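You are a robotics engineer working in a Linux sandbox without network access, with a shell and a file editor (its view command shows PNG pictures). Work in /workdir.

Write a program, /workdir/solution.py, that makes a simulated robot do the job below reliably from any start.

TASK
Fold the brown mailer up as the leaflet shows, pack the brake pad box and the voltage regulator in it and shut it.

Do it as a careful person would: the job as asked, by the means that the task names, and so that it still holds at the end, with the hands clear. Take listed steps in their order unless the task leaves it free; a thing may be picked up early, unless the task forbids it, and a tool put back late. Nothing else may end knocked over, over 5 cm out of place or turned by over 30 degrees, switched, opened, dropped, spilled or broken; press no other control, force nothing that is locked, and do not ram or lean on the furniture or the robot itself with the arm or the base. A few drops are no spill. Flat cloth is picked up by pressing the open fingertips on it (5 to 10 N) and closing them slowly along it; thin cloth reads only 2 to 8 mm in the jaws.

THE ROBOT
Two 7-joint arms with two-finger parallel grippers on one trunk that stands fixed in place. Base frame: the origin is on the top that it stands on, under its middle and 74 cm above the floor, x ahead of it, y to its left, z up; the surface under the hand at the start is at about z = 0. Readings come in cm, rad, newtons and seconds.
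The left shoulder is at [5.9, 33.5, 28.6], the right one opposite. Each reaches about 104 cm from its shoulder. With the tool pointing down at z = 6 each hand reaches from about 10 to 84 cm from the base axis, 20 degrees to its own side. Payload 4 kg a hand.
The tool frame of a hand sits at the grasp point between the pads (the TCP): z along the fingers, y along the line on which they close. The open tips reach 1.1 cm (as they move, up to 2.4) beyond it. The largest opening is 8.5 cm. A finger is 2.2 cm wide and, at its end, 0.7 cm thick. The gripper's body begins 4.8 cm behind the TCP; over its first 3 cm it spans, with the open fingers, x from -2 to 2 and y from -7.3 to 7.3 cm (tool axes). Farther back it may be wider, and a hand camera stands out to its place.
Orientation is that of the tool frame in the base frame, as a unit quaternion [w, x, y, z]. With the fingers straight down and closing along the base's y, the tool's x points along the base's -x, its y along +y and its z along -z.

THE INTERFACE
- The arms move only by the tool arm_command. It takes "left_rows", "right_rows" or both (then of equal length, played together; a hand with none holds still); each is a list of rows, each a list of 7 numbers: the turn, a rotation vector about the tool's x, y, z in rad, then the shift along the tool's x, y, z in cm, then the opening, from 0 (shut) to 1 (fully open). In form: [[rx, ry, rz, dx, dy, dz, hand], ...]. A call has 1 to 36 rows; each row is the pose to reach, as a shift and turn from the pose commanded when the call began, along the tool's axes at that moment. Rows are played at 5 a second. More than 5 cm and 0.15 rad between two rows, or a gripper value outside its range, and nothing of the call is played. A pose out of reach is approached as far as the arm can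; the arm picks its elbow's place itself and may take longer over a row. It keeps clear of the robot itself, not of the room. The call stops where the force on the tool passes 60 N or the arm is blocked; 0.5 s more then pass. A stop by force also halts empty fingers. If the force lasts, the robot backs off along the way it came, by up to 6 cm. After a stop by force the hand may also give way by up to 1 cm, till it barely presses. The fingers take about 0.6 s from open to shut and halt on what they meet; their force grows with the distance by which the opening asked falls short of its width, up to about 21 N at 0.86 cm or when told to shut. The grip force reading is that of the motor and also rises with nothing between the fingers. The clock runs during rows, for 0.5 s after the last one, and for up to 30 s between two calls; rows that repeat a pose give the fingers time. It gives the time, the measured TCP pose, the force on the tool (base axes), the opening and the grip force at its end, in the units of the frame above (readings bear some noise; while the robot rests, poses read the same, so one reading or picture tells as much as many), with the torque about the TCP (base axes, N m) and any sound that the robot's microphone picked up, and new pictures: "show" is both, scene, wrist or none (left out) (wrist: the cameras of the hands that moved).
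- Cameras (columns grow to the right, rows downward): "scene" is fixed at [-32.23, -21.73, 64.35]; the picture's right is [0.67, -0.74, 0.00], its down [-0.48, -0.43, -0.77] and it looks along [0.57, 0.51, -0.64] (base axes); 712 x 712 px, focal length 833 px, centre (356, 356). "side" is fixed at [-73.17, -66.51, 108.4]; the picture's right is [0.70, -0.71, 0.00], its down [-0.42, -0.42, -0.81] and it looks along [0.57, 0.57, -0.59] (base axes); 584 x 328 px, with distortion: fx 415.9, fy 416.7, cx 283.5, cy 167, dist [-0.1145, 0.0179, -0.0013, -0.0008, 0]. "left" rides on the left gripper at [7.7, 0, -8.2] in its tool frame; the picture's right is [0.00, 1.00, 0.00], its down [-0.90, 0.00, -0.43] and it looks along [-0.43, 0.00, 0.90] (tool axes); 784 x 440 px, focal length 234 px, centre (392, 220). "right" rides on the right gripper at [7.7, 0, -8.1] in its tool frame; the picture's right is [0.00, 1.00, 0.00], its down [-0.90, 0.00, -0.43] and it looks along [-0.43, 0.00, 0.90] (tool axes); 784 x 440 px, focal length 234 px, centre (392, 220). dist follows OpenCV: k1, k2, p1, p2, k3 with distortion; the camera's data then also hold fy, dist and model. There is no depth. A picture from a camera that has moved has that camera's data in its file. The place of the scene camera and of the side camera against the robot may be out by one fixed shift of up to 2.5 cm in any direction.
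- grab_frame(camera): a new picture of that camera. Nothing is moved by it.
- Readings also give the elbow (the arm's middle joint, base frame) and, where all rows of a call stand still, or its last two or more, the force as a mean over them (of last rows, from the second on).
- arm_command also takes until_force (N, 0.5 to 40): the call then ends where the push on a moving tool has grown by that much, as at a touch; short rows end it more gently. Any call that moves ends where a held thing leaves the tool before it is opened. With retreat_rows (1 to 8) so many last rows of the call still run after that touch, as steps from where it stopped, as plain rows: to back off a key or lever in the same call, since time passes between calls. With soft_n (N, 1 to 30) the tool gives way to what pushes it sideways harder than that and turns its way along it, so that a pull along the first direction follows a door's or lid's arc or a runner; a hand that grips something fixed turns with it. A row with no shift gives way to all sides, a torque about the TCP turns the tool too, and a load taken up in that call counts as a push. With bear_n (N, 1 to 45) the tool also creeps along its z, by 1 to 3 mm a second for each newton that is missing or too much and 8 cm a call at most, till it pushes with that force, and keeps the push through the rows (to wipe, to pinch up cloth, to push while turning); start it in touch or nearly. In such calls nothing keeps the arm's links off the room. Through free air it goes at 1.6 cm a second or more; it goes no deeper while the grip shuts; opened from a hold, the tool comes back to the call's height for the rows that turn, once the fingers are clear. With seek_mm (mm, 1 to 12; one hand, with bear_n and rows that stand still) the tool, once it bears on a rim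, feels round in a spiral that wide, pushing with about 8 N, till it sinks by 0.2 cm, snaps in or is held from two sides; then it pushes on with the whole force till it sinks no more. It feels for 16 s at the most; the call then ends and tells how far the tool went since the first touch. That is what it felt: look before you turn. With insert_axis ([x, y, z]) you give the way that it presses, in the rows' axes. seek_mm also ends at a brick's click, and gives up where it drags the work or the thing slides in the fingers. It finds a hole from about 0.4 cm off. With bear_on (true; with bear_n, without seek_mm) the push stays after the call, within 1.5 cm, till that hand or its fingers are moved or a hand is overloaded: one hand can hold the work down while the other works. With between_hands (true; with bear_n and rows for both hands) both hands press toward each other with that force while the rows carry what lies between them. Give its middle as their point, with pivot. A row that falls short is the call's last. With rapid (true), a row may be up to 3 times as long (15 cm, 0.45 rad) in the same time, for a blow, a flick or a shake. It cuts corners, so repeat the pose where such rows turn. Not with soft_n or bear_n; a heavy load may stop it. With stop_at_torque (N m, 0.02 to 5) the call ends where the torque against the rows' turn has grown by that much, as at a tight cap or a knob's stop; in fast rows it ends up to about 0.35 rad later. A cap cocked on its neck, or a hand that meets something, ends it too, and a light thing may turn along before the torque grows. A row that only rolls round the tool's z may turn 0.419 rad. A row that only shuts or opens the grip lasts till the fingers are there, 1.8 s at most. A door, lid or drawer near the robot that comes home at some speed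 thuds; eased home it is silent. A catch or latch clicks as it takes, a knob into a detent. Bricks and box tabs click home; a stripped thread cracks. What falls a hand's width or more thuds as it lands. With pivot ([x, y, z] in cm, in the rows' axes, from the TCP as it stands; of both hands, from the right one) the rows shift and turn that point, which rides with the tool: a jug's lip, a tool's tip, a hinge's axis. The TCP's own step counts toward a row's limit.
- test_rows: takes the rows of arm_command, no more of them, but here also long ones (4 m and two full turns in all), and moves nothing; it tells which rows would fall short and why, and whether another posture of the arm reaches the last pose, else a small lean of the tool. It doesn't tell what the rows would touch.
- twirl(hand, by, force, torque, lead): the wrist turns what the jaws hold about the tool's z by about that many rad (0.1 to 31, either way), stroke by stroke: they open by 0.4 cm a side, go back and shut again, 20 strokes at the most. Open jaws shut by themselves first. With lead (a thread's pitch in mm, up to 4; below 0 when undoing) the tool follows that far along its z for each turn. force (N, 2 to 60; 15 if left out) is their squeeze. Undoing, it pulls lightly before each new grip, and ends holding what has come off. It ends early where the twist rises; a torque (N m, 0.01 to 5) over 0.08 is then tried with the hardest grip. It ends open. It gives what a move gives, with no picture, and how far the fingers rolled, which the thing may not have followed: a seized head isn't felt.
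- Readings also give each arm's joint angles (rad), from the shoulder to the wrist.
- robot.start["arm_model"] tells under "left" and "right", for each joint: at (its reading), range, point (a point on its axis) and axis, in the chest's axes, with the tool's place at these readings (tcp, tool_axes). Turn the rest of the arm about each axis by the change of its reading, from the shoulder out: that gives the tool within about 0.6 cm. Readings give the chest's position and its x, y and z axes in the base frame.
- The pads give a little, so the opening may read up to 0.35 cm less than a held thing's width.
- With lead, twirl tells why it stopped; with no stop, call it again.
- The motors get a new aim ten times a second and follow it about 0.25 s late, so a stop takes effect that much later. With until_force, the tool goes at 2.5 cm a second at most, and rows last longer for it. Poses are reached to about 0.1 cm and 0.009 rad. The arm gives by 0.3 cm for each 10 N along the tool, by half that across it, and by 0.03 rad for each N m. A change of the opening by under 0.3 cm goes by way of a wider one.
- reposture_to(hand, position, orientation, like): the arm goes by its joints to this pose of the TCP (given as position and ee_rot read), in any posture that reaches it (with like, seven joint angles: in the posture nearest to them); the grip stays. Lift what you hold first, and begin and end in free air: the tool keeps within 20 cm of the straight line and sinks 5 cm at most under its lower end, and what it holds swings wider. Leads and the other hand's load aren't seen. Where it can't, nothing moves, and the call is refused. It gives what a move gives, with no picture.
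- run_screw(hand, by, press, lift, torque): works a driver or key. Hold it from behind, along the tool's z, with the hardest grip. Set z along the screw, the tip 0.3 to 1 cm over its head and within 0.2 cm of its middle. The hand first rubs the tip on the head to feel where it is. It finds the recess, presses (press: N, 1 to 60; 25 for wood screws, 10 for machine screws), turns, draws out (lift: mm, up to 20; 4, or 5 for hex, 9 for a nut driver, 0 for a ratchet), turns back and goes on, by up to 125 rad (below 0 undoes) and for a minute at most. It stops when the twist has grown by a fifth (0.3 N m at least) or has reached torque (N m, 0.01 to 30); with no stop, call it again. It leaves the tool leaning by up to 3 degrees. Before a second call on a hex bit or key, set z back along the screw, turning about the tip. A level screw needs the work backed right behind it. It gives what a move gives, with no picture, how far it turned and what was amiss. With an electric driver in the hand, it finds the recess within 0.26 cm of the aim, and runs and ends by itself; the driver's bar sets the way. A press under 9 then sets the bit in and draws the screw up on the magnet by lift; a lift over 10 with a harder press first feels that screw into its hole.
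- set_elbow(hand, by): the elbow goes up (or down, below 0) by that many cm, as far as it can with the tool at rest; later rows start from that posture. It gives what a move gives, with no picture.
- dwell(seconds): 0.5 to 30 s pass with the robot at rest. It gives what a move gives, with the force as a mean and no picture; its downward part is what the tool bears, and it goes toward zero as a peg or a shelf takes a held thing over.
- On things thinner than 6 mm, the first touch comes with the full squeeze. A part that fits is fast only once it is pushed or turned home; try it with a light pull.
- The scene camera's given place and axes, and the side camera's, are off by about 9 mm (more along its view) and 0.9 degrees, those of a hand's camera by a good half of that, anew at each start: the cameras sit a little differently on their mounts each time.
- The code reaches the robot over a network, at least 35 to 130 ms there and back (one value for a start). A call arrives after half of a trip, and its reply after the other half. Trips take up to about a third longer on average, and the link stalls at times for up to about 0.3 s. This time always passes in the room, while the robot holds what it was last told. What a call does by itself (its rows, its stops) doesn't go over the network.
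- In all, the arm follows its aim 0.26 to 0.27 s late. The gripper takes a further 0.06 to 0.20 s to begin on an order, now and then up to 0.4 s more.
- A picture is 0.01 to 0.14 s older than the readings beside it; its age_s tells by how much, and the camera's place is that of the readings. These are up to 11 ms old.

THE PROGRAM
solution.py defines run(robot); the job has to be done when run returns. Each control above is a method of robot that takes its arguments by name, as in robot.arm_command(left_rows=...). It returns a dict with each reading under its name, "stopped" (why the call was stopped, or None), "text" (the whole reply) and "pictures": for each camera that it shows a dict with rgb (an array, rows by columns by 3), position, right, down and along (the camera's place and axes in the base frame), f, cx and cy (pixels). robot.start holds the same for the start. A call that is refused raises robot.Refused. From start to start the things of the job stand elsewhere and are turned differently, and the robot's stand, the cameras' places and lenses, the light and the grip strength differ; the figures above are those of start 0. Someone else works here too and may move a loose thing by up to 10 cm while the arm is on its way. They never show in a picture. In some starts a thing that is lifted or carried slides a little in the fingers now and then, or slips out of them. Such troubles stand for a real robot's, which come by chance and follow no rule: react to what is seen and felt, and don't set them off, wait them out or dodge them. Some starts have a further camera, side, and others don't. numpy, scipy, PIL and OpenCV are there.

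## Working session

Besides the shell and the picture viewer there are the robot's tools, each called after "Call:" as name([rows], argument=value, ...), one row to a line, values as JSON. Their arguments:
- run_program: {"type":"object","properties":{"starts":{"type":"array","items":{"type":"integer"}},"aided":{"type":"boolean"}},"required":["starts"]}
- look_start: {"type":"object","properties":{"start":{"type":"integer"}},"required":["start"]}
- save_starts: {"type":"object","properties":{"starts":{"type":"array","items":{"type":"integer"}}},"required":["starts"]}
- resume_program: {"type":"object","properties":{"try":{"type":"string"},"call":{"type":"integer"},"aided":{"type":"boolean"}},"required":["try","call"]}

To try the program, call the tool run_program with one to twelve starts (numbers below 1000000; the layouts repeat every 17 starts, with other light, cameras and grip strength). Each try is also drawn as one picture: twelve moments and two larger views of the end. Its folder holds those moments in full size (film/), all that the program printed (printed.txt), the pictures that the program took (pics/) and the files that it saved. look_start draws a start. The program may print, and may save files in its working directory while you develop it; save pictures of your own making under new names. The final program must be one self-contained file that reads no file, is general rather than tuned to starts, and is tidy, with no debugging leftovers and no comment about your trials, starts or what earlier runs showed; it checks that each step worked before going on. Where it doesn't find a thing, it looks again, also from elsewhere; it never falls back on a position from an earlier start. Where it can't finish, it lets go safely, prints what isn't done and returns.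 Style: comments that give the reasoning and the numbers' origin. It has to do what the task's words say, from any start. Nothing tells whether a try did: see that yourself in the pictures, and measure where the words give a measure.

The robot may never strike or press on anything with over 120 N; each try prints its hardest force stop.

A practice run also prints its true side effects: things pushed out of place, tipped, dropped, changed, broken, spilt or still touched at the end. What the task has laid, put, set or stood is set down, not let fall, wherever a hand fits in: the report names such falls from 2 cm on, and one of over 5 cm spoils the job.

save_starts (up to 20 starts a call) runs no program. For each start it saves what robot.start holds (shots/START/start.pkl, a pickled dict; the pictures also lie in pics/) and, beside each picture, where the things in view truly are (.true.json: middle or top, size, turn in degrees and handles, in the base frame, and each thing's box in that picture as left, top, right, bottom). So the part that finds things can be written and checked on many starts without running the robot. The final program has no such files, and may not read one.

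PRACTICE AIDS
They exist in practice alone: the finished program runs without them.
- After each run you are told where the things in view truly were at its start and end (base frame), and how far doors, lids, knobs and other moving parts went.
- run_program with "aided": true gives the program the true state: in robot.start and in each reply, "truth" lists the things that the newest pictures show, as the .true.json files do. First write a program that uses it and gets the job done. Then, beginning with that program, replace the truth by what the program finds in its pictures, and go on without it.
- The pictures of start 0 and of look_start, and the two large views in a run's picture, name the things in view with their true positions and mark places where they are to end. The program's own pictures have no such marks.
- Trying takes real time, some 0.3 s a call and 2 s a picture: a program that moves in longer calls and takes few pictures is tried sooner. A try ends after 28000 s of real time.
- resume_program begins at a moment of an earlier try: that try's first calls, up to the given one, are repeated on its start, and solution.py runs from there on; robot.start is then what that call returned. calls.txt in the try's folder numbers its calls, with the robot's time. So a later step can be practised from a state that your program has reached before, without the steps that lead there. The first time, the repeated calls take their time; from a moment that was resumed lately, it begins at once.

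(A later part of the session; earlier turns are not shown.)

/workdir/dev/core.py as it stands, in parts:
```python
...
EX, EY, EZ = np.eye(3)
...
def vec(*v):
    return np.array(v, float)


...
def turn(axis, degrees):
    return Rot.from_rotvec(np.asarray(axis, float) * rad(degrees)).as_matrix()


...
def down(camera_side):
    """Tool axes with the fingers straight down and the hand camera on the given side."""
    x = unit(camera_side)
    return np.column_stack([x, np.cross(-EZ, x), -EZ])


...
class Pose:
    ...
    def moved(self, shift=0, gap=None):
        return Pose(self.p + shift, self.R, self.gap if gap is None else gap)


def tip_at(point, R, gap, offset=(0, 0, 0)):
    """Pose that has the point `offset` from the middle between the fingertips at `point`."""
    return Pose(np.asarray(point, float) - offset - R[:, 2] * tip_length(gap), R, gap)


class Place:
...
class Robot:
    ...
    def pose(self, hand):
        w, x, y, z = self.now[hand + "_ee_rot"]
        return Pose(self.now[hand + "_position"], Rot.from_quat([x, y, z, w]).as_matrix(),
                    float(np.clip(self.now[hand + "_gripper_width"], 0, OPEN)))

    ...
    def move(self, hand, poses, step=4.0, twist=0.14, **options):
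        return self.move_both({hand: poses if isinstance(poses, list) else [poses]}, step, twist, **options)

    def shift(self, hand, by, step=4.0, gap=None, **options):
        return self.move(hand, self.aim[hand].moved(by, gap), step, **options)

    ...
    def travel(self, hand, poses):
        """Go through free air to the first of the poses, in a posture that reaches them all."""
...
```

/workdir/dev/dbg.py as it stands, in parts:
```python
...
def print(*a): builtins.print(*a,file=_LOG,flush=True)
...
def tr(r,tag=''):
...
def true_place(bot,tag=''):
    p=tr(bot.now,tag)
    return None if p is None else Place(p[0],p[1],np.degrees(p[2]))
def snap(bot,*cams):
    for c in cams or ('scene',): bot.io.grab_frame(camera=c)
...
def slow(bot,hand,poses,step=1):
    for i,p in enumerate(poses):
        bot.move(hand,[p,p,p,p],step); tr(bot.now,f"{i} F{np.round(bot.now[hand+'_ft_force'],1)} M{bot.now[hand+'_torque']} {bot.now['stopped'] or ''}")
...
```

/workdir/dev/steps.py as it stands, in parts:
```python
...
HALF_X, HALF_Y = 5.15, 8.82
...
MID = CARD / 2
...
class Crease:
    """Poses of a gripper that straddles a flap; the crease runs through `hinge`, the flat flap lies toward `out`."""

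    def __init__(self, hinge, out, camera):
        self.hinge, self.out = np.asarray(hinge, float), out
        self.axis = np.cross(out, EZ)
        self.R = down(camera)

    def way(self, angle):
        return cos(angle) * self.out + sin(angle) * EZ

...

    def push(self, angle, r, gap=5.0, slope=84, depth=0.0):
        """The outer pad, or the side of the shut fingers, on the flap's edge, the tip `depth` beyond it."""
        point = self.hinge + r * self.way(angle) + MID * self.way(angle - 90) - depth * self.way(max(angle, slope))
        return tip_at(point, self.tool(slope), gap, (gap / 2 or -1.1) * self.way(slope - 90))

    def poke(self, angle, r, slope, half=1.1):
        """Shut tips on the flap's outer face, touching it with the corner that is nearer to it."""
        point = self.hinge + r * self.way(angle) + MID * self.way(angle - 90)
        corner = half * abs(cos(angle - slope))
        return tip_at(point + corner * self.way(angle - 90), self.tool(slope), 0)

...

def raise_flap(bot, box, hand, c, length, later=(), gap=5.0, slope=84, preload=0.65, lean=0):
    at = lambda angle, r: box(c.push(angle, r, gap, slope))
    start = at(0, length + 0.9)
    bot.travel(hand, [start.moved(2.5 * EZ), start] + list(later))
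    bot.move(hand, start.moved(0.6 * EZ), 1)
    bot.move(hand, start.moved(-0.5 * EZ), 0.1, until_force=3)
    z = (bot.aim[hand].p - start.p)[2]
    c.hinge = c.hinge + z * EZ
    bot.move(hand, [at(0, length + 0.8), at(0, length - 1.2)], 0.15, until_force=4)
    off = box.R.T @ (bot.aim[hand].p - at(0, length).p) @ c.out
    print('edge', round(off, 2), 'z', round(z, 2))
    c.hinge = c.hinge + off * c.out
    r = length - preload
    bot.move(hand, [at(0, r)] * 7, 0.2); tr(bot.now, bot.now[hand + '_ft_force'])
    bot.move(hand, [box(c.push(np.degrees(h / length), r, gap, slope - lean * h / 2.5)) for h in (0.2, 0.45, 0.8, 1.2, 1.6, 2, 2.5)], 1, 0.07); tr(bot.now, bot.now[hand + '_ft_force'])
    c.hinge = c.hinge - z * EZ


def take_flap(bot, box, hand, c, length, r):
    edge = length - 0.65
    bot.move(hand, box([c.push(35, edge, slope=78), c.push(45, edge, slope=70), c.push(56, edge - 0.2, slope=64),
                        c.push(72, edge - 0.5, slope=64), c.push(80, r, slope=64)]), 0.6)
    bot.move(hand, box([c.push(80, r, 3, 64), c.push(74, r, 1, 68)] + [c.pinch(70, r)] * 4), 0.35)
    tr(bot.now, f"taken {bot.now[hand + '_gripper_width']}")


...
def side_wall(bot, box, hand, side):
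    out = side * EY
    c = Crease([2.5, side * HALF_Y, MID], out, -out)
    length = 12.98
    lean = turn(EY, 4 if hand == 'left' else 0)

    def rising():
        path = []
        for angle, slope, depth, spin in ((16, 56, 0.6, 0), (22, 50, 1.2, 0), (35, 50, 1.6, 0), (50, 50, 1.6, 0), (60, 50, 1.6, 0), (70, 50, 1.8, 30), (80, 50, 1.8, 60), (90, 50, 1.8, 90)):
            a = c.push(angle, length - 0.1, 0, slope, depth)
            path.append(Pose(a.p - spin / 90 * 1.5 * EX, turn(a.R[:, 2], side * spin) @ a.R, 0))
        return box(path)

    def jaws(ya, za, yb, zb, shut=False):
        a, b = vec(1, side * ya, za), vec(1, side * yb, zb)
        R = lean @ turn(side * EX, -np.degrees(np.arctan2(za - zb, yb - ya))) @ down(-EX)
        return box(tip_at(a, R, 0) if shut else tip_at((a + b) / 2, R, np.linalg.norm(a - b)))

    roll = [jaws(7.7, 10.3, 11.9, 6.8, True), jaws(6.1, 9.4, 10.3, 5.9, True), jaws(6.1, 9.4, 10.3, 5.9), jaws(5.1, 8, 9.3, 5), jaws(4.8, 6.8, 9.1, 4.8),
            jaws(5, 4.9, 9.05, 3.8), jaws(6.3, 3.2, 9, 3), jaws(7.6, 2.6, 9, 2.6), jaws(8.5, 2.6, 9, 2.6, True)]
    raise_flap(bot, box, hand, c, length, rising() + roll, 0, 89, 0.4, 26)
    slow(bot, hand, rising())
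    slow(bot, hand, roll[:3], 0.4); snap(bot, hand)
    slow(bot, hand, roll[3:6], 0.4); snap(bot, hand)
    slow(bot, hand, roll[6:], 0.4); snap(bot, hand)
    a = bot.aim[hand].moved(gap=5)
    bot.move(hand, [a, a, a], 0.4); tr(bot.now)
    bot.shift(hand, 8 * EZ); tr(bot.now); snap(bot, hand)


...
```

Call:
resume_program(try="028_start7", call=145, aided=true)

```text
start 7: the program ran to its end; ended at 506 s after 31 calls; force stops 0; side effects: returns is still touched; returns lid is still touched; returns right dust is still touched; returns right back ear is still touched; returns right side is still touched; picture: runs/029_start7/film.png
truly, at the start (base frame, cm): brown mailer middle [9.0, 14.6, 0.2], turned -91.0 degrees; brake pad box middle [27.0, -3.2, 0.9], turned -22.0 degrees; brown mailer inside top [9.4, 14.6, 0.3], turned -91.0 degrees; voltage regulator middle [26.6, 44.3, 0.9], turned 151.0 degrees; mailer leaflet middle [50.0, 21.8, 13.3], turned -89.0 degrees; brown mailer tuck flap middle [33.2, 14.2, 0.2], turned to -0.0 degrees (shut 90.0, open 0.0); brown mailer right lid wing middle [25.3, 4.3, 0.2], turned to 0.0 degrees (shut 90.0, open 0.0); brown mailer lid middle [25.5, 14.3, 0.2], turned to -0.0 degrees (shut 90.0, open 0.0); brown mailer left lid wing middle [25.6, 24.3, 0.2], turned to 0.0 degrees (shut 90.0, open 0.0); brown mailer back wall middle [17.3, 14.5, 0.2], turned to -0.0 degrees (shut 90.0, open 0.0); brown mailer right back ear middle [17.0, 3.7, 0.2], turned to 0.0 degrees (shut 90.0, open 0.0); red plug middle [23.2, -11.4, 0.7], turned -90.0 degrees; brown mailer left back ear middle [17.4, 25.2, 0.2], turned to 0.0 degrees (shut 90.0, open 0.0); red plug middle [23.2, -16.6, 0.7], turned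 -90.0 degrees; blue plug middle [23.2, -19.9, 0.7], turned -90.0 degrees
truly, at the end (base frame, cm): brown mailer middle [28.1, 17.4, 0.2], turned -91.0 degrees; brake pad box middle [35.0, -18.1, 0.9], turned -90.0 degrees; brown mailer inside top [28.5, 17.4, 0.3], turned -91.0 degrees; voltage regulator middle [32.0, 46.0, 0.9], turned 180.0 degrees; brown mailer right back ear middle [31.3, 9.3, 3.4], turned to 100.9 degrees (shut 90.0, open 0.0); brown mailer right outer wall middle [27.9, 5.4, 0.2], turned to -0.0 degrees (shut 90.0, open 0.0); brown mailer right front ear middle [25.0, 8.7, 3.2], turned to 84.4 degrees (shut 90.0, open 0.0); brown mailer left lid wing middle [36.4, 27.2, 10.9], turned to -0.2 degrees (shut 90.0, open 0.0); brown mailer right wall top middle [27.8, 1.9, 0.2], turned to 0.5 degrees (shut 90.0, open 0.0); brown mailer back wall middle [33.7, 17.3, 3.3], turned to 83.1 degrees (shut 90.0, open 0.0); brown mailer left back ear middle [31.6, 25.8, 3.4], turned to 89.4 degrees (shut 90.0, open 0.0); brown mailer left front ear middle [25.3, 26.3, 3.2], turned to 81.8 degrees (shut 90.0, open 0.0); brown mailer front wall middle [22.9, 17.5, 3.3], turned to 88.7 degrees (shut 90.0, open 0.0); brown mailer lid middle [36.2, 17.2, 10.9], turned to -18.7 degrees (shut 90.0, open 0.0); brown mailer right lid wing middle [36.0, 7.2, 10.9], turned to -1.2 degrees (shut 90.0, open 0.0); brown mailer right inner wall middle [27.8, -1.5, 0.2], turned to -0.0 degrees (shut 90.0, open 0.0)
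truly, parts that move: brown mailer tuck flap turns from 90 (shut) to 0 (open) degrees: -0 at the start, -3.7 to -0 on the way, -3.6 at the end; brown mailer right lid wing turns from 90 (shut) to 0 (open) degrees: 0 at the start, -1.3 to 0.3 on the way, -1.2 at the end; brown mailer lid turns from 90 (shut) to 0 (open) degrees: -0 at the start, -27.2 to -0 on the way, -18.7 at the end; brown mailer left lid wing turns from 90 (shut) to 0 (open) degrees: 0 at the start, -0.2 to 0.3 on the way, -0.2 at the end; brown mailer back wall turns from 90 (shut) to 0 (open) degrees: -0 at the start, -0 to 84.9 on the way, 83.1 at the end; brown mailer right back ear turns from 90 (shut) to 0 (open) degrees: 0 at the start, -18.6 to 172 on the way, 100.9 at the end; brown mailer left back ear turns from 90 (shut) to 0 (open) degrees: 0 at the start, -18.6 to 172 on the way, 89.4 at the end; brown mailer right inner wall turns from 90 (shut) to 0 (open) degrees: -0 at the start, -0 to -0 on the way, -0 at the end
```

```bash
cd /workdir/dev; ./LS; ./V p4 p3 p2 p1
```

```text
029_start7
TR 440.9 ([28.1, 17.4, 0.2], -1.0, 0) F=89 B=84 L=-22 lFe=82 rFe=84 lBe=77 rBe=100 rW=-1
travel left room 0.14 [-0.7 0.1 -0.2 2. 0. 1.1 1.9] [-0.1 0.5 -0.4 2.4 0.5 0.4 2.3]
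edge 0.09 z 0.05
TR [0.4, 10.4, -0.3] 463.9 ([28.1, 17.4, 0.2], -1.2, 0) F=89 B=84 L=-20 rFe=84 rBe=100 rW=-1
TR [0.5, 3.9, 1.4] 466.7 ([28.1, 17.4, 0.2], -1.2, 0) F=89 B=84 L=-20 rFe=84 rBe=100 lO=3 lT=8 lI=8 rW=-1
TR 0 F[0.2 4.4 0.2] M[0.04, -0.02, 0.02] 468.2 ([28.1, 17.4, 0.2], -1.2, 0) F=89 B=84 L=-20 rFe=84 rBe=100 lO=2 lT=12 lI=11 rW=-1
TR 1 F[-1.4 6.3 4.3] M[-0.02, 0.03, -0.04] 469.7 ([28.1, 17.4, 0.2], -1.2, 0) F=89 B=84 L=-20 rFe=84 rBe=100 lT=16 lI=22 rW=-1
TR 2 F[ 0.7 0.1 -0.2] M[-0.03, 0.0, 0.0] 471.6 ([28.1, 17.4, 0.2], -1.2, 0) F=89 B=84 rFe=84 lBe=77 rBe=101 lT=1 lI=12 rW=-1
TR 3 F[ 0.2 -0.6 0.5] M[0.01, 0.0, 0.01] 473.6 ([28.1, 17.4, 0.2], -1.2, 0) F=89 B=84 rFe=84 lBe=77 rBe=101 lT=1 lI=12 rW=-1
TR 4 F[-0.2 0.2 0. ] M[0.02, -0.02, 0.01] 475.3 ([28.1, 17.4, 0.2], -1.2, 0) F=89 B=84 rFe=84 lBe=77 rBe=101 lT=1 lI=12 rW=-1
TR 5 F[-0.5 0.5 0. ] M[-0.01, -0.02, -0.02] 477.4 ([28.1, 17.4, 0.2], -1.2, 0) F=89 B=84 rFe=84 lBe=77 rBe=101 lT=1 lI=12 rW=-1
TR 6 F[-1. 0.7 -0.5] M[-0.01, 0.02, -0.01] 479.5 ([28.1, 17.4, 0.2], -1.2, 0) F=89 B=84 lFe=82 rFe=84 lBe=77 rBe=101 rW=-1
TR 7 F[1.1 0.9 0.8] M[-0.03, 0.02, 0.01] 481.6 ([28.1, 17.4, 0.2], -1.2, 0) F=89 B=84 lFe=82 rFe=84 lBe=77 rBe=101 rW=-1
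TR 0 F[0.3 0.4 0.3] M[0.01, 0.0, 0.01] 484.0 ([28.1, 17.4, 0.2], -1.2, 0) F=89 B=83 L=-20 lFe=82 rFe=84 lBe=77 rBe=101 rW=-1
TR 1 F[ 0. -0.2 0.4] M[-0.01, -0.06, 0.0] 486.3 ([28.1, 17.4, 0.2], -1.2, 0) F=89 B=83 L=-19 lFe=82 rFe=84 lBe=77 rBe=101 rW=-1
TR 2 F[-0.2 0.1 0.6] M[0.02, -0.02, -0.02] 489.0 ([28.1, 17.4, 0.2], -1.2, 0) F=89 B=83 lFe=82 rFe=84 lBe=77 rBe=101 lT=1 rW=-1
TR 0 F[ 0.4 -0.1 0.3] M[0.01, -0.01, 0.0] 491.8 ([28.1, 17.4, 0.2], -1.2, 0) F=89 B=83 L=-19 lFe=82 rFe=84 lBe=81 rBe=101 lT=1
TR 1 F[ 0.4 0.3 -0.1] M[-0.01, 0.0, 0.0] 493.5 ([28.1, 17.4, 0.2], -1.2, 0) F=89 B=83 L=-19 lFe=82 rFe=84 lBe=82 rBe=101 lT=1
TR 2 F[-0.2 0.8 -0.6] M[0.03, -0.01, 0.03] 496.1 ([28.1, 17.4, 0.2], -1.2, 0) F=89 B=83 L=-19 lFe=82 rFe=84 lBe=84 rBe=101 lT=1
TR 0 F[ 0.2 -0.1 -0.3] M[-0.02, 0.04, 0.01] 498.1 ([28.1, 17.4, 0.2], -1.2, 0) F=89 B=83 lFe=82 rFe=84 lBe=88 rBe=101 lT=1 rW=-1
TR 1 F[ 0.2 -0.2 0.9] M[-0.03, 0.02, -0.02] 500.6 ([28.1, 17.4, 0.2], -1.0, 0) F=89 B=83 lFe=82 rFe=84 lBe=90 rBe=101 lT=1 lI=12
TR 2 F[-2.7 -1.7 0.3] M[-0.02, 0.03, -0.07] 502.3 ([28.1, 17.4, 0.2], -1.0, 0) F=89 B=83 lFe=82 rFe=84 lBe=90 rBe=101 lT=1 lI=12
TR 505.1 ([28.1, 17.4, 0.2], -1.0, 0) F=89 B=83 lFe=82 rFe=84 lBe=89 rBe=101 lT=1 lI=12
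TR 506.2 ([28.1, 17.4, 0.2], -0.9, 0) F=89 B=83 L=-19 lFe=82 rFe=84 lBe=89 rBe=101 rW=-1
['029_start7/pics/209_left.png', '029_start7/pics/213_left.png', '029_start7/pics/217_left.png', '029_start7/pics/221_left.png']
```

```bash
cd /workdir/dev; cat > m2.py <<'E'
def go(bot,box):
    hand='left'; out=EY; R0=down(-EY); L=12.98
    c=Crease([2.5,HALF_Y,MID],out,-out)
    def at(y,z,lean=0,roll=0,yaw=0):
        Q=turn(EX,-lean)@turn(EZ,yaw)@turn(EY,roll)
        # corner H is at (-0.7,-1.1) from the tip's middle
        return box(tip_at([1.8,y,z],Q@R0,0,Q@vec(-0.7,-1.1,0)))
    bot.travel(hand,[at(23,3),at(23,0),at(22,2,40,20)])
    bot.move(hand,at(23,.6),1); bot.move(hand,at(23,-.5),.1,until_force=3)
    z=(bot.aim[hand].p-at(23,0).p)[2]
    bot.move(hand,[at(22.9,z),at(21,z)],.15,until_force=4)
    y=23+(box.R.T@(bot.aim[hand].p-at(23,z).p))[1]; print('y',y,'z',z)
    F=lambda: bot.now[hand+'_ft_force']
    for dn,roll,hi in ((0,0,0),(.4,0,0),(0,20,0.05),(.4,0,.1),(0,20,.15),(.4,20,0)):
        print('variant',dn,roll,hi)
        yaw=8 if roll else 0; p=y-.35
        bot.move(hand,[at(y+.8,1,0,0,yaw),at(y+.5,z+hi,0,0,yaw)]+[at(p,z+hi,0,0,yaw)]*3,.2)
        if dn: bot.move(hand,[at(p,z-dn,0,0,yaw)]*3,.2); print('down',F(),bot.pose(hand).p[2]-at(p,z).p[2])
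        bot.move(hand,[at(p,z+.3,0,0,yaw),at(p-.1,1.3,0,0,yaw),at(p-.1,1.3,0,roll,yaw)],.25,.07); tr(bot.now,F())
        bot.move(hand,[at(p-.1,1.8,20,roll),at(p-.2,2,40,roll)],.25,.07); tr(bot.now,F())
        bot.move(hand,[at(p-1.0,1.9,40,roll)]*3,.25); tr(bot.now,F())
        bot.move(hand,[at(y+.8,2,40,roll)],.5)
def run(robot):
    bot=Robot(robot)
    go(bot,true_place(bot))
def dry(robot):
    go(Robot(robot),Place(28,17,0))
E
./B m2.py; python3 mock.py 7
```

```text
calls 39 time 102
```

Call:
resume_program(try="028_start7", call=145, aided=true)

```text
start 7: the program ran to its end; ended at 551 s after 39 calls; force stops 0; side effects: returns is still touched; returns right dust is still touched; returns right back ear is still touched; returns right side is still touched; picture: runs/030_start7/film.png
truly, at the start (base frame, cm): brown mailer middle [9.0, 14.6, 0.2], turned -91.0 degrees; brake pad box middle [27.0, -3.2, 0.9], turned -22.0 degrees; brown mailer inside top [9.4, 14.6, 0.3], turned -91.0 degrees; voltage regulator middle [26.6, 44.3, 0.9], turned 151.0 degrees; mailer leaflet middle [50.0, 21.8, 13.3], turned -89.0 degrees; brown mailer tuck flap middle [33.2, 14.2, 0.2], turned to -0.0 degrees (shut 90.0, open 0.0); brown mailer right lid wing middle [25.3, 4.3, 0.2], turned to 0.0 degrees (shut 90.0, open 0.0); brown mailer lid middle [25.5, 14.3, 0.2], turned to -0.0 degrees (shut 90.0, open 0.0); brown mailer left lid wing middle [25.6, 24.3, 0.2], turned to 0.0 degrees (shut 90.0, open 0.0); brown mailer back wall middle [17.3, 14.5, 0.2], turned to -0.0 degrees (shut 90.0, open 0.0); brown mailer right back ear middle [17.0, 3.7, 0.2], turned to 0.0 degrees (shut 90.0, open 0.0); red plug middle [23.2, -11.4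, 0.7], turned -90.0 degrees; brown mailer left back ear middle [17.4, 25.2, 0.2], turned to 0.0 degrees (shut 90.0, open 0.0); red plug middle [23.2, -16.6, 0.7], turned -90.0 degrees; blue plug middle [23.2, -19.9, 0.7], turned -90.0 degrees
truly, at the end (base frame, cm): brown mailer middle [28.2, 17.3, 0.2], turned -91.0 degrees; brake pad box middle [35.0, -18.1, 0.9], turned -90.0 degrees; brown mailer inside top [28.6, 17.3, 0.3], turned -91.0 degrees; voltage regulator middle [32.0, 46.0, 0.9], turned 180.0 degrees; brown mailer right back ear middle [31.4, 9.2, 3.4], turned to 102.2 degrees (shut 90.0, open 0.0); brown mailer right outer wall middle [27.9, 5.3, 0.2], turned to -0.0 degrees (shut 90.0, open 0.0); brown mailer right front ear middle [25.0, 8.7, 3.2], turned to 84.4 degrees (shut 90.0, open 0.0); brown mailer left inner wall middle [28.7, 36.2, 0.3], turned to 0.9 degrees (shut 90.0, open 0.0); brown mailer back wall middle [33.8, 17.2, 3.3], turned to 82.8 degrees (shut 90.0, open 0.0); brown mailer right wall top middle [27.8, 1.8, 0.2], turned to 0.5 degrees (shut 90.0, open 0.0); brown mailer left wall top middle [28.6, 32.8, 0.2], turned to 0.8 degrees (shut 90.0, open 0.0); brown mailer front wall middle [23.0, 17.5, 3.3], turned to 88.7 degrees (shut 90.0, open 0.0); brown mailer right lid wing middle [36.1, 7.1, 10.9], turned to -1.2 degrees (shut 90.0, open 0.0); brown mailer right inner wall middle [27.7, -1.6, 0.2], turned to -0.0 degrees (shut 90.0, open 0.0); brown mailer left outer wall middle [28.5, 29.3, 0.2], turned to -0.0 degrees (shut 90.0, open 0.0); brown mailer lid middle [36.3, 17.1, 10.9], turned to -17.8 degrees (shut 90.0, open 0.0)
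truly, parts that move: brown mailer tuck flap turns from 90 (shut) to 0 (open) degrees: -0 at the start, -0 to -0 on the way, -0 at the end; brown mailer right lid wing turns from 90 (shut) to 0 (open) degrees: 0 at the start, -1.3 to 0 on the way, -1.2 at the end; brown mailer lid turns from 90 (shut) to 0 (open) degrees: -0 at the start, -21.6 to -0 on the way, -17.8 at the end; brown mailer left lid wing turns from 90 (shut) to 0 (open) degrees: 0 at the start, 0 to 0 on the way, 0 at the end; brown mailer back wall turns from 90 (shut) to 0 (open) degrees: -0 at the start, -0 to 84.3 on the way, 82.8 at the end; brown mailer right back ear turns from 90 (shut) to 0 (open) degrees: 0 at the start, 0 to 102.2 on the way, 102.2 at the end; brown mailer left back ear turns from 90 (shut) to 0 (open) degrees: 0 at the start, 0 to 77.1 on the way, 77.1 at the end; brown mailer right outer wall turns from 90 (shut) to 0 (open) degrees: -0 at the start, -0 to -0 on the way, -0 at the end
```

```bash
cd /workdir/dev; ./LS | sed -E 's/ (F|B|L|[lr][FB]e|rW)=-?[0-9]+//g; s/\(\[.*\)//'
```

```text
030_start7
TR 440.9 
travel left room 0.24 [-0.3 0.1 0.2 2. -0. 1.1 1.9] [-0.8 0.9 -0.2 1.8 -0.1 1.1 2.4]
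y 21.906153846153842 z 0.0
variant 0 0 0
TR [0.2, 7.2, 0.6] 470.4  lO=2 lT=4 lI=4
TR [-0.3, 3.6, -0.5] 473.1  lO=4 lT=6 lI=5
TR [0.5, 1.1, -0.5] 474.9  lO=8 lT=5 lI=4
variant 0.4 0 0
down [-1.8, 7.5, 11.1] -0.011269664432414839
TR [-0.5, 9.0, 0.1] 486.1  lO=2 lT=4 lI=4
TR [0.3, 0.5, -0.8] 488.7  lO=6 lT=4 lI=4
TR [0.0, 0.9, 0.7] 490.6  lO=9 lT=5 lI=4
variant 0 20 0.05
TR [-0.7, 6.4, -0.7] 499.7  lT=6 lI=6
TR [0.2, 0.5, 0.1] 502.5  lO=6 lT=4 lI=4
TR [0.4, 0.3, 0.6] 504.4  lO=9 lT=5 lI=4
variant 0.4 0 0.1
down [-1.8, 8.7, 8.9] 0.008730335567585179
TR [-0.8, 7.7, 0.7] 514.9  lO=1 lT=6 lI=6
TR [-0.3, 4.1, 0.6] 517.6  lO=2 lT=7 lI=7
TR [-0.1, -0.2, 0.2] 519.5  lO=9 lT=5 lI=4
variant 0 20 0.15
TR [-0.4, 6.1, 1.2] 528.5  lO=1 lT=5 lI=5
TR [-0.8, -1.3, -0.7] 531.4  lO=6 lT=4 lI=4
TR [-0.1, 0.7, -0.9] 533.3  lO=9 lT=5 lI=4
variant 0.4 20 0
down [-2.3, 5.3, 10.5] -0.0012696644324146078
TR [0.2, 4.1, 0.6] 544.6  lO=1 lT=5 lI=5
TR [-1.0, 1.0, -0.7] 547.5  lO=6 lT=4 lI=4
TR [0.2, 1.5, 0.9] 549.4  lO=8 lT=5 lI=4
```

```bash
cd /workdir/dev
python3 - <<'E'
s=open('steps.py').read()
a=s.index("    def push("); b=s.index("    def poke(")
s=s[:a]+'''    def push(self, angle, r, gap=5.0, slope=84, depth=0.0, roll=0, yaw=0):
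        """The outer pad, or the side of the shut fingers, on the flap's edge, the tip `depth` beyond it."""
        point = self.hinge + r * self.way(angle) + MID * self.way(angle - 90) - depth * self.way(max(angle, slope))
        Q = turn(self.axis, slope - 90) @ turn(EZ, self.sense * yaw) @ turn(self.out, self.sense * roll)
        aside = -self.sense * (1.1 if gap else 0.7) * self.axis
        return tip_at(point + aside, Q @ self.R, gap, Q @ ((gap / 2 or -1.1) * self.out + aside))

'''+s[b:]
s=s.replace("def __init__(self, hinge, out, camera):\n        self.hinge, self.out = np.asarray(hinge, float), out","def __init__(self, hinge, out, camera, sense=1):\n        self.hinge, self.out, self.sense = np.asarray(hinge, float), out, sense")
a=s.index("def raise_flap"); b=s.index("def take_flap")
s=s[:a]+'''def raise_flap(bot, box, hand, c, length, later=(), gap=5.0, slope=84, preload=0.65, ramp=64):
    at = lambda h, r, slope=slope, depth=0, roll=0, yaw=8: box(c.push(np.degrees(h / length), r, gap, slope, depth, roll, yaw))
    start = at(0, length + 0.9)
    bot.travel(hand, [start.moved(2.5 * EZ), start] + list(later))
    bot.move(hand, start.moved(0.6 * EZ), 1)
    bot.move(hand, start.moved(-0.5 * EZ), 0.1, until_force=3)
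    z = (bot.aim[hand].p - start.p)[2]
    c.hinge = c.hinge + z * EZ
    bot.move(hand, [at(0, length + 0.8), at(0, length - 1.2)], 0.15, until_force=4)
    off = box.R.T @ (bot.aim[hand].p - at(0, length).p) @ c.out
    print('edge', round(off, 2), 'z', round(z, 2))
    c.hinge = c.hinge + off * c.out
    r = length - preload
    bot.move(hand, [at(0, r)] * 5, 0.2); tr(bot.now, bot.now[hand + '_ft_force'])
    bot.move(hand, [at(0.3, r), at(1.1, r), at(1.1, r, roll=20)], 0.25, 0.07); tr(bot.now, bot.now[hand + '_ft_force'])
    bot.move(hand, [at(1.5, r, (slope + ramp) / 2, 0, 20, 0), at(1.7, r, ramp, 0, 20, 0), at(2.2, length - 0.2, ramp, 0.7, 20, 0)], 0.25, 0.07); tr(bot.now, bot.now[hand + '_ft_force'])
    c.hinge = c.hinge - z * EZ


'''+s[b:]
s=s.replace("c = Crease([2.5, side * HALF_Y, MID], out, -out)","c = Crease([2.5, side * HALF_Y, MID], out, -out, side)")
s=s.replace("((16, 56, 0.6, 0), (22, 50, 1.2, 0),","((15, 50, 1.4, 0),").replace("0, 89, 0.4, 26)","0, 90, 0.35, 50)")
open('steps.py','w').write(s)
E
cat > m2.py <<'E'
def go(bot,box):
    side_wall(bot,box,'left',1)
def run(robot):
    bot=Robot(robot)
    go(bot,true_place(bot))
def dry(robot):
    go(Robot(robot),Place(28,17,0))
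E
./B m2.py; python3 mock.py 7
```

```text
14 slow:262<side_wall:469<go:489 | left IK 0.09 [-1.1  0.6 -0.6  2.3 -0.4  0.7  3. ][30. 32. 12.]
calls 31 time 59
```

Call:
resume_program(try="028_start7", call=145, aided=true)

```text
start 7: the program ran to its end; ended at 510 s after 31 calls; force stops 0; side effects: returns is still touched; returns lid is still touched; returns right dust is still touched; returns right back ear is still touched; returns right side is still touched; picture: runs/031_start7/film.png
truly, at the start (base frame, cm): brown mailer middle [9.0, 14.6, 0.2], turned -91.0 degrees; brake pad box middle [27.0, -3.2, 0.9], turned -22.0 degrees; brown mailer inside top [9.4, 14.6, 0.3], turned -91.0 degrees; voltage regulator middle [26.6, 44.3, 0.9], turned 151.0 degrees; mailer leaflet middle [50.0, 21.8, 13.3], turned -89.0 degrees; brown mailer tuck flap middle [33.2, 14.2, 0.2], turned to -0.0 degrees (shut 90.0, open 0.0); brown mailer right lid wing middle [25.3, 4.3, 0.2], turned to 0.0 degrees (shut 90.0, open 0.0); brown mailer lid middle [25.5, 14.3, 0.2], turned to -0.0 degrees (shut 90.0, open 0.0); brown mailer left lid wing middle [25.6, 24.3, 0.2], turned to 0.0 degrees (shut 90.0, open 0.0); brown mailer back wall middle [17.3, 14.5, 0.2], turned to -0.0 degrees (shut 90.0, open 0.0); brown mailer right back ear middle [17.0, 3.7, 0.2], turned to 0.0 degrees (shut 90.0, open 0.0); red plug middle [23.2, -11.4, 0.7], turned -90.0 degrees; brown mailer left back ear middle [17.4, 25.2, 0.2], turned to 0.0 degrees (shut 90.0, open 0.0); red plug middle [23.2, -16.6, 0.7], turned -90.0 degrees; blue plug middle [23.2, -19.9, 0.7], turned -90.0 degrees
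truly, at the end (base frame, cm): brown mailer middle [28.1, 17.4, 0.2], turned -91.0 degrees; brake pad box middle [35.0, -18.1, 0.9], turned -90.0 degrees; brown mailer inside top [28.5, 17.4, 0.3], turned -91.0 degrees; voltage regulator middle [32.0, 46.0, 0.9], turned 180.0 degrees; brown mailer right back ear middle [31.3, 9.3, 3.4], turned to 101.1 degrees (shut 90.0, open 0.0); brown mailer right outer wall middle [27.9, 5.4, 0.2], turned to 0.0 degrees (shut 90.0, open 0.0); brown mailer right front ear middle [25.0, 8.7, 3.2], turned to 84.4 degrees (shut 90.0, open 0.0); brown mailer left inner wall middle [28.4, 27.4, 7.4], turned to 44.6 degrees (shut 90.0, open 0.0); brown mailer left lid wing middle [36.4, 27.2, 10.9], turned to -0.2 degrees (shut 90.0, open 0.0); brown mailer right wall top middle [27.8, 1.9, 0.2], turned to 0.5 degrees (shut 90.0, open 0.0); brown mailer back wall middle [33.7, 17.3, 3.3], turned to 83.3 degrees (shut 90.0, open 0.0); brown mailer left wall top middle [28.4, 30.1, 5.4], turned to 52.0 degrees (shut 90.0, open 0.0); brown mailer left back ear middle [31.6, 25.9, 3.4], turned to 87.2 degrees (shut 90.0, open 0.0); brown mailer left front ear middle [25.4, 26.0, 3.2], turned to 89.4 degrees (shut 90.0, open 0.0); brown mailer left outer wall middle [28.4, 28.2, 2.6], turned to 51.5 degrees (shut 90.0, open 0.0); brown mailer front wall middle [22.9, 17.5, 3.3], turned to 88.4 degrees (shut 90.0, open 0.0)
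truly, parts that move: brown mailer tuck flap turns from 90 (shut) to 0 (open) degrees: -0 at the start, -0 to -0 on the way, -0 at the end; brown mailer right lid wing turns from 90 (shut) to 0 (open) degrees: 0 at the start, -1.3 to 0 on the way, -1.2 at the end; brown mailer lid turns from 90 (shut) to 0 (open) degrees: -0 at the start, -21.6 to -0 on the way, -19.3 at the end; brown mailer left lid wing turns from 90 (shut) to 0 (open) degrees: 0 at the start, -0.2 to 0 on the way, -0.2 at the end; brown mailer back wall turns from 90 (shut) to 0 (open) degrees: -0 at the start, -0 to 84.3 on the way, 83.3 at the end; brown mailer right back ear turns from 90 (shut) to 0 (open) degrees: 0 at the start, 0 to 101.1 on the way, 101.1 at the end; brown mailer left back ear turns from 90 (shut) to 0 (open) degrees: 0 at the start, 0 to 91.5 on the way, 87.2 at the end; brown mailer right outer wall turns from 90 (shut) to 0 (open) degrees: -0 at the start, -0 to -0 on the way, 0 at the end
```

```bash
cd /workdir/dev; ./LS | sed -E 's/ (L|r[FB]e|rW)=-?[0-9]+//g'; ./V p4 p3 p2 p1
```

```text
031_start7
TR 440.9 ([28.1, 17.4, 0.2], -1.0, 0) F=89 B=84 lFe=82 lBe=77
travel left room 0.15 [-0.6 0.1 -0.1 2. 0. 1.1 1.7] [-0.1 0.5 -0.4 2.4 0.5 0.4 2.3]
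edge 0.06 z 0.0
TR [-1.8, 8.3, 0.2] 465.4 ([28.1, 17.4, 0.2], -1.2, 0) F=89 B=84
TR [-0.8, 6.9, 0.3] 468.2 ([28.1, 17.4, 0.2], -1.2, 0) F=89 B=84 lT=4 lI=4
TR [0.3, 2.6, 1.6] 471.6 ([28.1, 17.4, 0.2], -1.2, 0) F=89 B=84 lO=6 lT=4 lI=4
TR 0 F[ 0.7 1.4 -0.4] M[0.0, -0.01, 0.0] 473.4 ([28.1, 17.4, 0.2], -1.2, 0) F=89 B=84 lO=10 lT=5 lI=5
TR 1 F[-0.2 0.6 -0.9] M[0.0, 0.02, 0.0] 475.7 ([28.1, 17.4, 0.2], -1.2, 0) F=89 B=84 lBe=77 lO=26 lT=9 lI=8
TR 2 F[ 0.5 0.5 -0.5] M[0.05, 0.03, -0.01] 477.8 ([28.1, 17.4, 0.2], -1.2, 0) F=88 B=84 lBe=78 lO=43 lT=8 lI=7
TR 3 F[ 0.2 0. -0.8] M[0.03, 0.02, -0.01] 479.5 ([28.1, 17.4, 0.2], -1.2, 0) F=88 B=84 lBe=82 lO=53 lT=8 lI=7
TR 4 F[ 0.1 0.4 -0.1] M[-0.01, -0.02, 0.02] 481.6 ([28.1, 17.4, 0.2], -1.2, 0) F=88 B=84 lBe=84 lO=64 lT=6 lI=6
TR 5 F[ 0. 1.5 -0.5] M[0.02, 0.0, -0.02] 483.6 ([28.1, 17.4, 0.2], -1.2, 0) F=88 B=84 lFe=88 lBe=86 lO=75 lT=5 lI=5
TR 6 F[-1. 0.8 1. ] M[0.01, -0.04, 0.02] 485.7 ([28.1, 17.4, 0.2], -1.2, 0) F=88 B=83 lFe=89 lBe=88 lO=84 lT=5 lI=4
TR 0 F[0.4 2.8 0.4] M[0.06, 0.01, 0.07] 488.2 ([28.1, 17.4, 0.2], -1.0, 0) F=88 B=83 lFe=90 lBe=90 lO=90 lT=11 lI=9
TR 1 F[0.5 1.8 1.3] M[0.0, -0.03, 0.0] 490.4 ([28.1, 17.4, 0.2], -1.0, 0) B=83 lFe=92 lBe=91 lO=90 lT=32 lI=13
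TR 2 F[-0.3 1.2 1.3] M[-0.08, -0.03, 0.0] 493.1 ([28.1, 17.4, 0.2], -1.0, 0) F=88 B=83 lFe=94 lBe=92 lO=90 lT=35 lI=11
TR 0 F[0.9 1.7 1. ] M[-0.04, -0.03, 0.05] 495.4 ([28.1, 17.4, 0.2], -1.0, 0) F=88 B=83 lFe=94 lBe=92 lO=90 lT=57 lI=11
TR 1 F[-0.2 0. 1.6] M[-0.04, -0.01, 0.01] 497.1 ([28.1, 17.4, 0.2], -1.0, 0) F=88 B=83 lFe=94 lBe=92 lO=88 lT=77 lI=11
TR 2 F[ 0. -2.3 1. ] M[-0.08, -0.05, -0.04] 499.7 ([28.1, 17.4, 0.2], -1.0, 0) F=88 B=83 lFe=94 lBe=89 lO=88 lT=92 lI=26
TR 0 F[-0.5 -1.2 1.2] M[-0.01, -0.03, -0.03] 501.8 ([28.1, 17.4, 0.2], -1.0, 0) F=88 B=83 lFe=91 lBe=90 lO=89 lT=91 lI=61
TR 1 F[-2.5 -5.8 10.6] M[-0.32, 0.01, -0.01] 503.4 ([28.1, 17.4, 0.2], -1.0, 0) F=88 B=83 lFe=89 lBe=89 lO=89 lT=90 lI=73
TR 2 F[-3.3 -8.2 10.9] M[-0.4, 0.02, -0.12] 505.1 ([28.1, 17.4, 0.2], -1.0, 0) F=88 B=83 lFe=89 lBe=89 lO=89 lT=88 lI=78
TR 508.8 ([28.1, 17.4, 0.2], -1.0, 0) F=88 B=83 lFe=89 lBe=89 lO=88 lT=77 lI=66
TR 509.9 ([28.1, 17.4, 0.2], -1.0, 0) F=88 B=83 lFe=89 lBe=87 lO=52 lT=52 lI=45
['031_start7/pics/210_left.png', '031_start7/pics/214_left.png', '031_start7/pics/218_left.png', '031_start7/pics/221_left.png']
```

View /tmp/v.png

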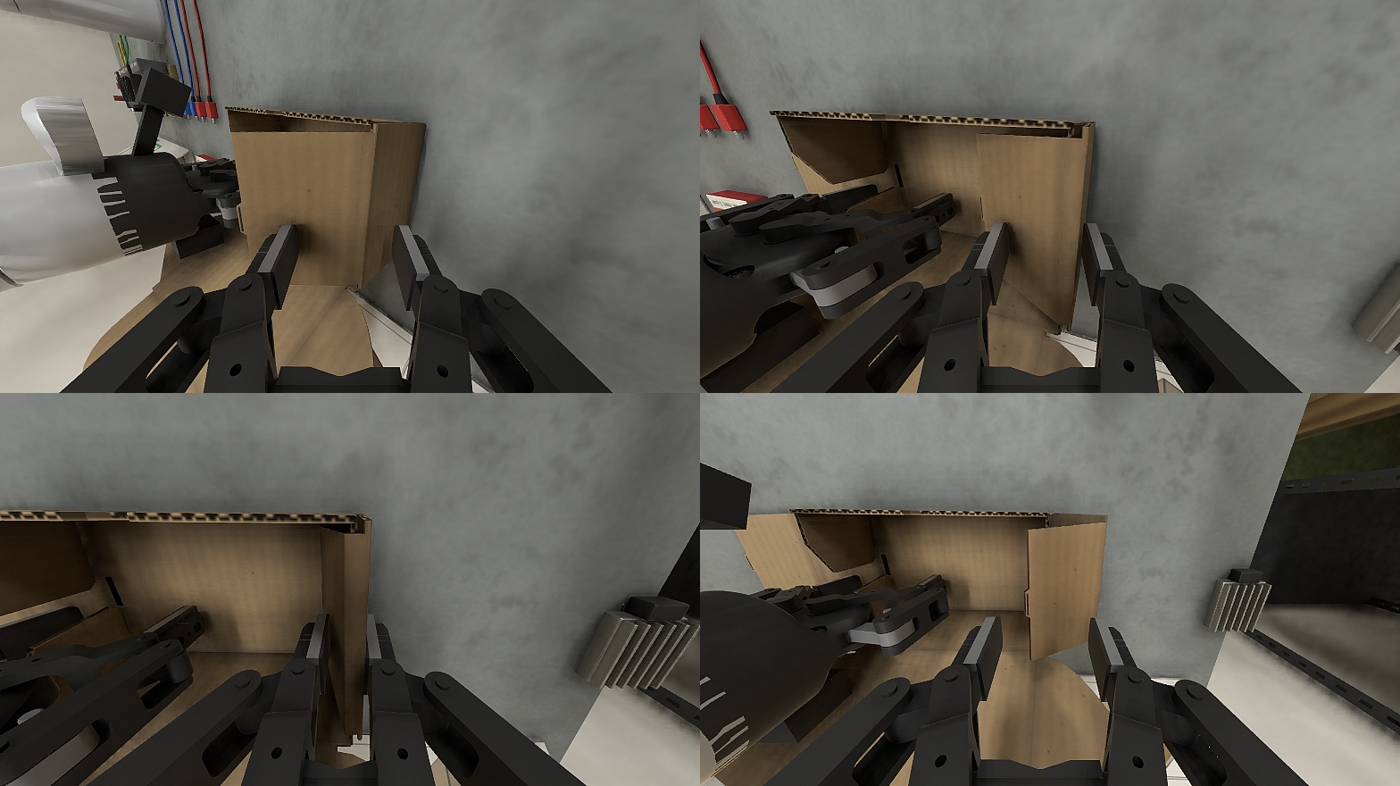

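```bash
cd /workdir/dev; ./L | grep "^ go" | tail -8 | cut -c1-130; tail -14 ../runs/031*/calls.txt
```

```text
 go l 495.4 [29.3 25.8 8.3] err [-0.06 0.06 0.12] 0.004 F [0.9, 1.7, 1.0] w 5.2 other [ 0.1 -0. -0. ] [-2. -2. 30.] q [-1.2 1.1 -1
 go l 497.1 [29.3 25.4 7.9] err [-0.09 0.11 0.15] 0.007 F [-0.2, 0.0, 1.6] w 4.85 other [ 0.1 -0. -0. ] [-3. -2. 29.] q [-1. 0.9 -
 go l 499.7 [29.4 24.9 6.5] err [-0. -0.05 0.02] 0.006 F [0.0, -2.3, 1.0] w 4.29 other [ 0.1 -0. -0. ] [-2. -1. 28.] q [-0.7 0.7 -
 go l 501.8 [29.4 25.3 5.4] err [-0.03 0.09 -0.05] 0.003 F [-0.5, -1.2, 1.2] w 2.77 other [ 0.1 -0. -0. ] [-3. -1. 29.] q [-0.4 0.
 go l 503.4 [29.4 25.4 5.3] err [-0.01 -0.25 0.26] 0.015 F [-2.5, -5.8, 10.6] w 1.96 other [ 0.1 0. -0. ] [-3. -0. 30.] q [-0.3 0.
 go l 505.1 [29.4 25.5 5.3] err [ 0. -0.4 0.3] 0.017 F [-3.3, -8.2, 10.9] w 1.86 other [ 0.1 0. -0. ] [-2. -1. 28.] q [-0.3 0.6 -0
 go l 508.8 [29.4 25.6 5.4] err [-0.01 -0.3 0.36] 0.023 F [0.2, -1.7, 0.0] w 5.07 other [ 0.1 0. -0. ] [-2. -1. 28.] q [-0.4 0.6 -
 go l 509.9 [29.3 25.9 12.9] err [-0.09 0.29 -0.43] 0.005 F [0.1, 0.5, 0.0] w 5.06 other [ 0.1 0. -0. ] [-3. -1. 29.] q [-0.6 0.5 
163 490.4 s arm_command
164 493.1 s arm_command
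165 493.3 s grab_frame
166 495.4 s arm_command
167 497.1 s arm_command
168 499.7 s arm_command
169 499.8 s grab_frame
170 501.8 s arm_command
171 503.4 s arm_command
172 505.1 s arm_command
173 505.3 s grab_frame
174 508.8 s arm_command
175 509.9 s arm_command
176 510.1 s grab_frame
```

```bash
cd /workdir/dev; ./L | grep "^ go" | tail -5 | cut -c100-400
cat > m2.py <<'E'
def run(robot):
    bot=Robot(robot); box=Place(28.1,17.4,-1); hand='left'; side=1; lean=turn(EY,4)
    def jaws(ya, za, yb, zb, shut=False):
        a, b = vec(1, side * ya, za), vec(1, side * yb, zb)
        R = lean @ turn(side * EX, -np.degrees(np.arctan2(za - zb, yb - ya))) @ down(-EX)
        return box(tip_at(a, R, 0) if shut else tip_at((a + b) / 2, R, np.linalg.norm(a - b)))
    for p in [jaws(5.4,2.3,9.1,2.3),jaws(5.9,1.5,9.1,1.5),jaws(6.4,1.3,9.1,1.3),jaws(6.8,1.3,9.1,1.3),jaws(7.2,1.3,9.1,1.3),jaws(7.6,1.3,9.1,1.3),jaws(8.3,1.3,9,1.3,True),jaws(8.5,1.6,9,1.6,True),jaws(8.7,1.9,9,1.9,True)]:
        slow(bot,hand,[p],.4); print(bot.now['left_gripper_width'],bot.now['left_finger_force'])
    snap(bot,hand); print(bot.now['text'])
    a = bot.aim[hand].moved(gap=5)
    bot.move(hand, [a, a, a], 0.4); tr(bot.now)
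    bot.shift(hand, 8 * EZ); tr(bot.now); snap(bot, hand)
E
./B m2.py
```

```text
 -0. ] [-3. -1. 29.] q [-0.4 0.6 -0.9 2.4 0.9 0.5 2. ] 
 -0. ] [-3. -0. 30.] q [-0.3 0.6 -0.8 2.4 0.9 0.5 1.9] 
 ] [-2. -1. 28.] q [-0.3 0.6 -0.8 2.4 0.9 0.5 1.9] 
. ] [-2. -1. 28.] q [-0.4 0.6 -0.8 2.4 0.9 0.5 1.9] 
0. ] [-3. -1. 29.] q [-0.6 0.5 -1.2 2.3 0.6 0.8 2.2] 
```

Call:
resume_program(try="031_start7", call=170, aided=true)

```text
start 7: the program ran to its end; ended at 524 s after 13 calls; force stops 0; side effects: returns is still touched; returns right dust is still touched; returns right back ear is still touched; returns right side is still touched; picture: runs/032_start7/film.png
truly, at the start (base frame, cm): brown mailer middle [9.0, 14.6, 0.2], turned -91.0 degrees; brake pad box middle [27.0, -3.2, 0.9], turned -22.0 degrees; brown mailer inside top [9.4, 14.6, 0.3], turned -91.0 degrees; voltage regulator middle [26.6, 44.3, 0.9], turned 151.0 degrees; mailer leaflet middle [50.0, 21.8, 13.3], turned -89.0 degrees; brown mailer tuck flap middle [33.2, 14.2, 0.2], turned to -0.0 degrees (shut 90.0, open 0.0); brown mailer right lid wing middle [25.3, 4.3, 0.2], turned to 0.0 degrees (shut 90.0, open 0.0); brown mailer lid middle [25.5, 14.3, 0.2], turned to -0.0 degrees (shut 90.0, open 0.0); brown mailer left lid wing middle [25.6, 24.3, 0.2], turned to 0.0 degrees (shut 90.0, open 0.0); brown mailer back wall middle [17.3, 14.5, 0.2], turned to -0.0 degrees (shut 90.0, open 0.0); brown mailer right back ear middle [17.0, 3.7, 0.2], turned to 0.0 degrees (shut 90.0, open 0.0); red plug middle [23.2, -11.4, 0.7], turned -90.0 degrees; brown mailer left back ear middle [17.4, 25.2, 0.2], turned to 0.0 degrees (shut 90.0, open 0.0); red plug middle [23.2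, -16.6, 0.7], turned -90.0 degrees; blue plug middle [23.2, -19.9, 0.7], turned -90.0 degrees
truly, at the end (base frame, cm): brown mailer middle [28.2, 17.4, 0.2], turned -91.0 degrees; brake pad box middle [35.0, -18.1, 0.9], turned -90.0 degrees; brown mailer inside top [28.6, 17.4, 0.3], turned -91.0 degrees; voltage regulator middle [32.0, 46.0, 0.9], turned 180.0 degrees; brown mailer right back ear middle [31.3, 9.3, 3.4], turned to 101.1 degrees (shut 90.0, open 0.0); brown mailer right outer wall middle [27.9, 5.4, 0.2], turned to 0.0 degrees (shut 90.0, open 0.0); brown mailer right front ear middle [25.0, 8.8, 3.2], turned to 84.4 degrees (shut 90.0, open 0.0); brown mailer left wall top middle [28.3, 25.9, 6.5], turned to 74.8 degrees (shut 90.0, open 0.0); brown mailer left lid wing middle [36.4, 27.3, 10.9], turned to -0.2 degrees (shut 90.0, open 0.0); brown mailer right wall top middle [27.8, 1.9, 0.2], turned to 0.5 degrees (shut 90.0, open 0.0); brown mailer back wall middle [33.7, 17.3, 3.3], turned to 83.1 degrees (shut 90.0, open 0.0); brown mailer left inner wall middle [28.3, 25.6, 3.6], turned to 104.3 degrees (shut 90.0, open 0.0); brown mailer left outer wall middle [28.3, 26.3, 3.3], turned to 89.7 degrees (shut 90.0, open 0.0); brown mailer left back ear middle [31.6, 25.9, 3.4], turned to 89.5 degrees (shut 90.0, open 0.0); brown mailer left front ear middle [25.4, 26.0, 3.2], turned to 89.5 degrees (shut 90.0, open 0.0); brown mailer front wall middle [22.9, 17.5, 3.3], turned to 88.4 degrees (shut 90.0, open 0.0)
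truly, parts that move: brown mailer tuck flap turns from 90 (shut) to 0 (open) degrees: -0 at the start, -0 to -0 on the way, -0 at the end; brown mailer right lid wing turns from 90 (shut) to 0 (open) degrees: 0 at the start, -1.3 to 0 on the way, -1.2 at the end; brown mailer lid turns from 90 (shut) to 0 (open) degrees: -0 at the start, -21.6 to -0 on the way, -19.3 at the end; brown mailer left lid wing turns from 90 (shut) to 0 (open) degrees: 0 at the start, -0.2 to 0 on the way, -0.2 at the end; brown mailer back wall turns from 90 (shut) to 0 (open) degrees: -0 at the start, -0 to 84.3 on the way, 83.1 at the end; brown mailer right back ear turns from 90 (shut) to 0 (open) degrees: 0 at the start, 0 to 102 on the way, 101.1 at the end; brown mailer left back ear turns from 90 (shut) to 0 (open) degrees: 0 at the start, 0 to 91.5 on the way, 89.5 at the end; brown mailer right outer wall turns from 90 (shut) to 0 (open) degrees: -0 at the start, -0 to 1.2 on the way, 0 at the end
```

```bash
cd /workdir/dev; ./LS | sed -E 's/ (L|r[FB]e|rW)=-?[0-9]+//g' | grep -v "^right\|^chest"; ./V p2 p1
```

```text
032_start7
TR 0 F[ 0.5 -0.7 1.3] M[-0.05, 0.0, -0.04] 504.2 ([28.1, 17.4, 0.2], -1.0, 0) F=88 B=83 lFe=90 lBe=89 lO=88 lT=90 lI=56
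3.81 0.9
TR 0 F[ 0.3 -1.1 1.4] M[-0.06, 0.01, -0.03] 505.8 ([28.1, 17.4, 0.2], -1.0, 0) F=88 B=83 lFe=90 lBe=90 lO=89 lT=90 lI=65
3.21 0.6
TR 0 F[ 0.1 -0.4 0.7] M[-0.03, -0.02, -0.03] 507.9 ([28.1, 17.4, 0.2], -1.0, 0) F=88 B=83 lFe=90 lBe=89 lO=89 lT=90 lI=71
2.76 0.9
TR 0 F[-1. -2.4 0.3] M[-0.1, 0.05, -0.07] 509.4 ([28.1, 17.4, 0.2], -1.0, 0) F=88 B=83 lFe=90 lBe=89 lO=89 lT=89 lI=75
2.44 3.6
TR 0 F[-0.4 -1.3 0.4] M[-0.06, -0.03, 0.02] stopped in row 4 (left hand): the held thing left the tool; the commanded pose is now the measured one 511.4 ([28.1, 17.4, 0.2], -1.0, 0) F=88 B=83 lFe=89 lBe=89 lO=89 lT=79 lI=90
1.93 0.6
TR 0 F[-0.8 -5.1 1. ] M[-0.15, 0.01, -0.03] 512.8 ([28.1, 17.4, 0.2], -1.0, 0) F=88 B=83 lFe=89 lBe=89 lO=89 lT=74 lI=98
1.65 3.1
TR 0 F[0.2 3.2 2.3] M[0.05, -0.2, -0.07] 515.3 ([28.1, 17.4, 0.2], -1.0, 0) F=88 B=83 lFe=90 lBe=90 lO=90 lT=74 lI=106
0.92 22.7
TR 0 F[-0.8 -1.3 -5.1] M[0.13, -0.15, -0.02] 516.8 ([28.2, 17.4, 0.2], -1.0, 0) F=88 B=83 lFe=90 lBe=90 lO=90 lT=74 lI=106
0.92 23.0
TR 0 F[ 0.4 -6. -8.2] M[0.28, -0.08, -0.04] 518.3 ([28.2, 17.4, 0.3], -1.0, 1) F=88 B=83 lFe=90 lBe=90 lO=90 lT=73 lI=107 rO=1
0.94 23.2
time: 518.3
left_position: [29.47, 25.84, 4.14]
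left_ee_rot: [-0.035, 0.009, 0.999, 0.002]
left_ft_force: [0.4, -6.0, -8.2]
left_mean force: [0.67, -5.83, -8.73]
left_torque: [0.28, -0.08, -0.04]
left_gripper_width: 0.94
left_finger_force: 23.2
left_joint angles: [-0.29, 0.644, -0.77, 2.412, 0.96, 0.508, 1.864]
left_elbow: [29.49, 41.0, 62.73]
left joints allow a turn about the tool's z of: [1.571, -6.283]
TR 522.2 ([28.2, 17.4, 0.2], -1.0, 0) F=88 B=83 lFe=90 lBe=90 lO=90 lT=75 lI=104
TR 523.4 ([28.2, 17.4, 0.2], -1.0, 0) F=88 B=83 lFe=90 lBe=90 lO=90 lT=75 lI=104
['032_start7/pics/227_left.png', '032_start7/pics/230_left.png']
```

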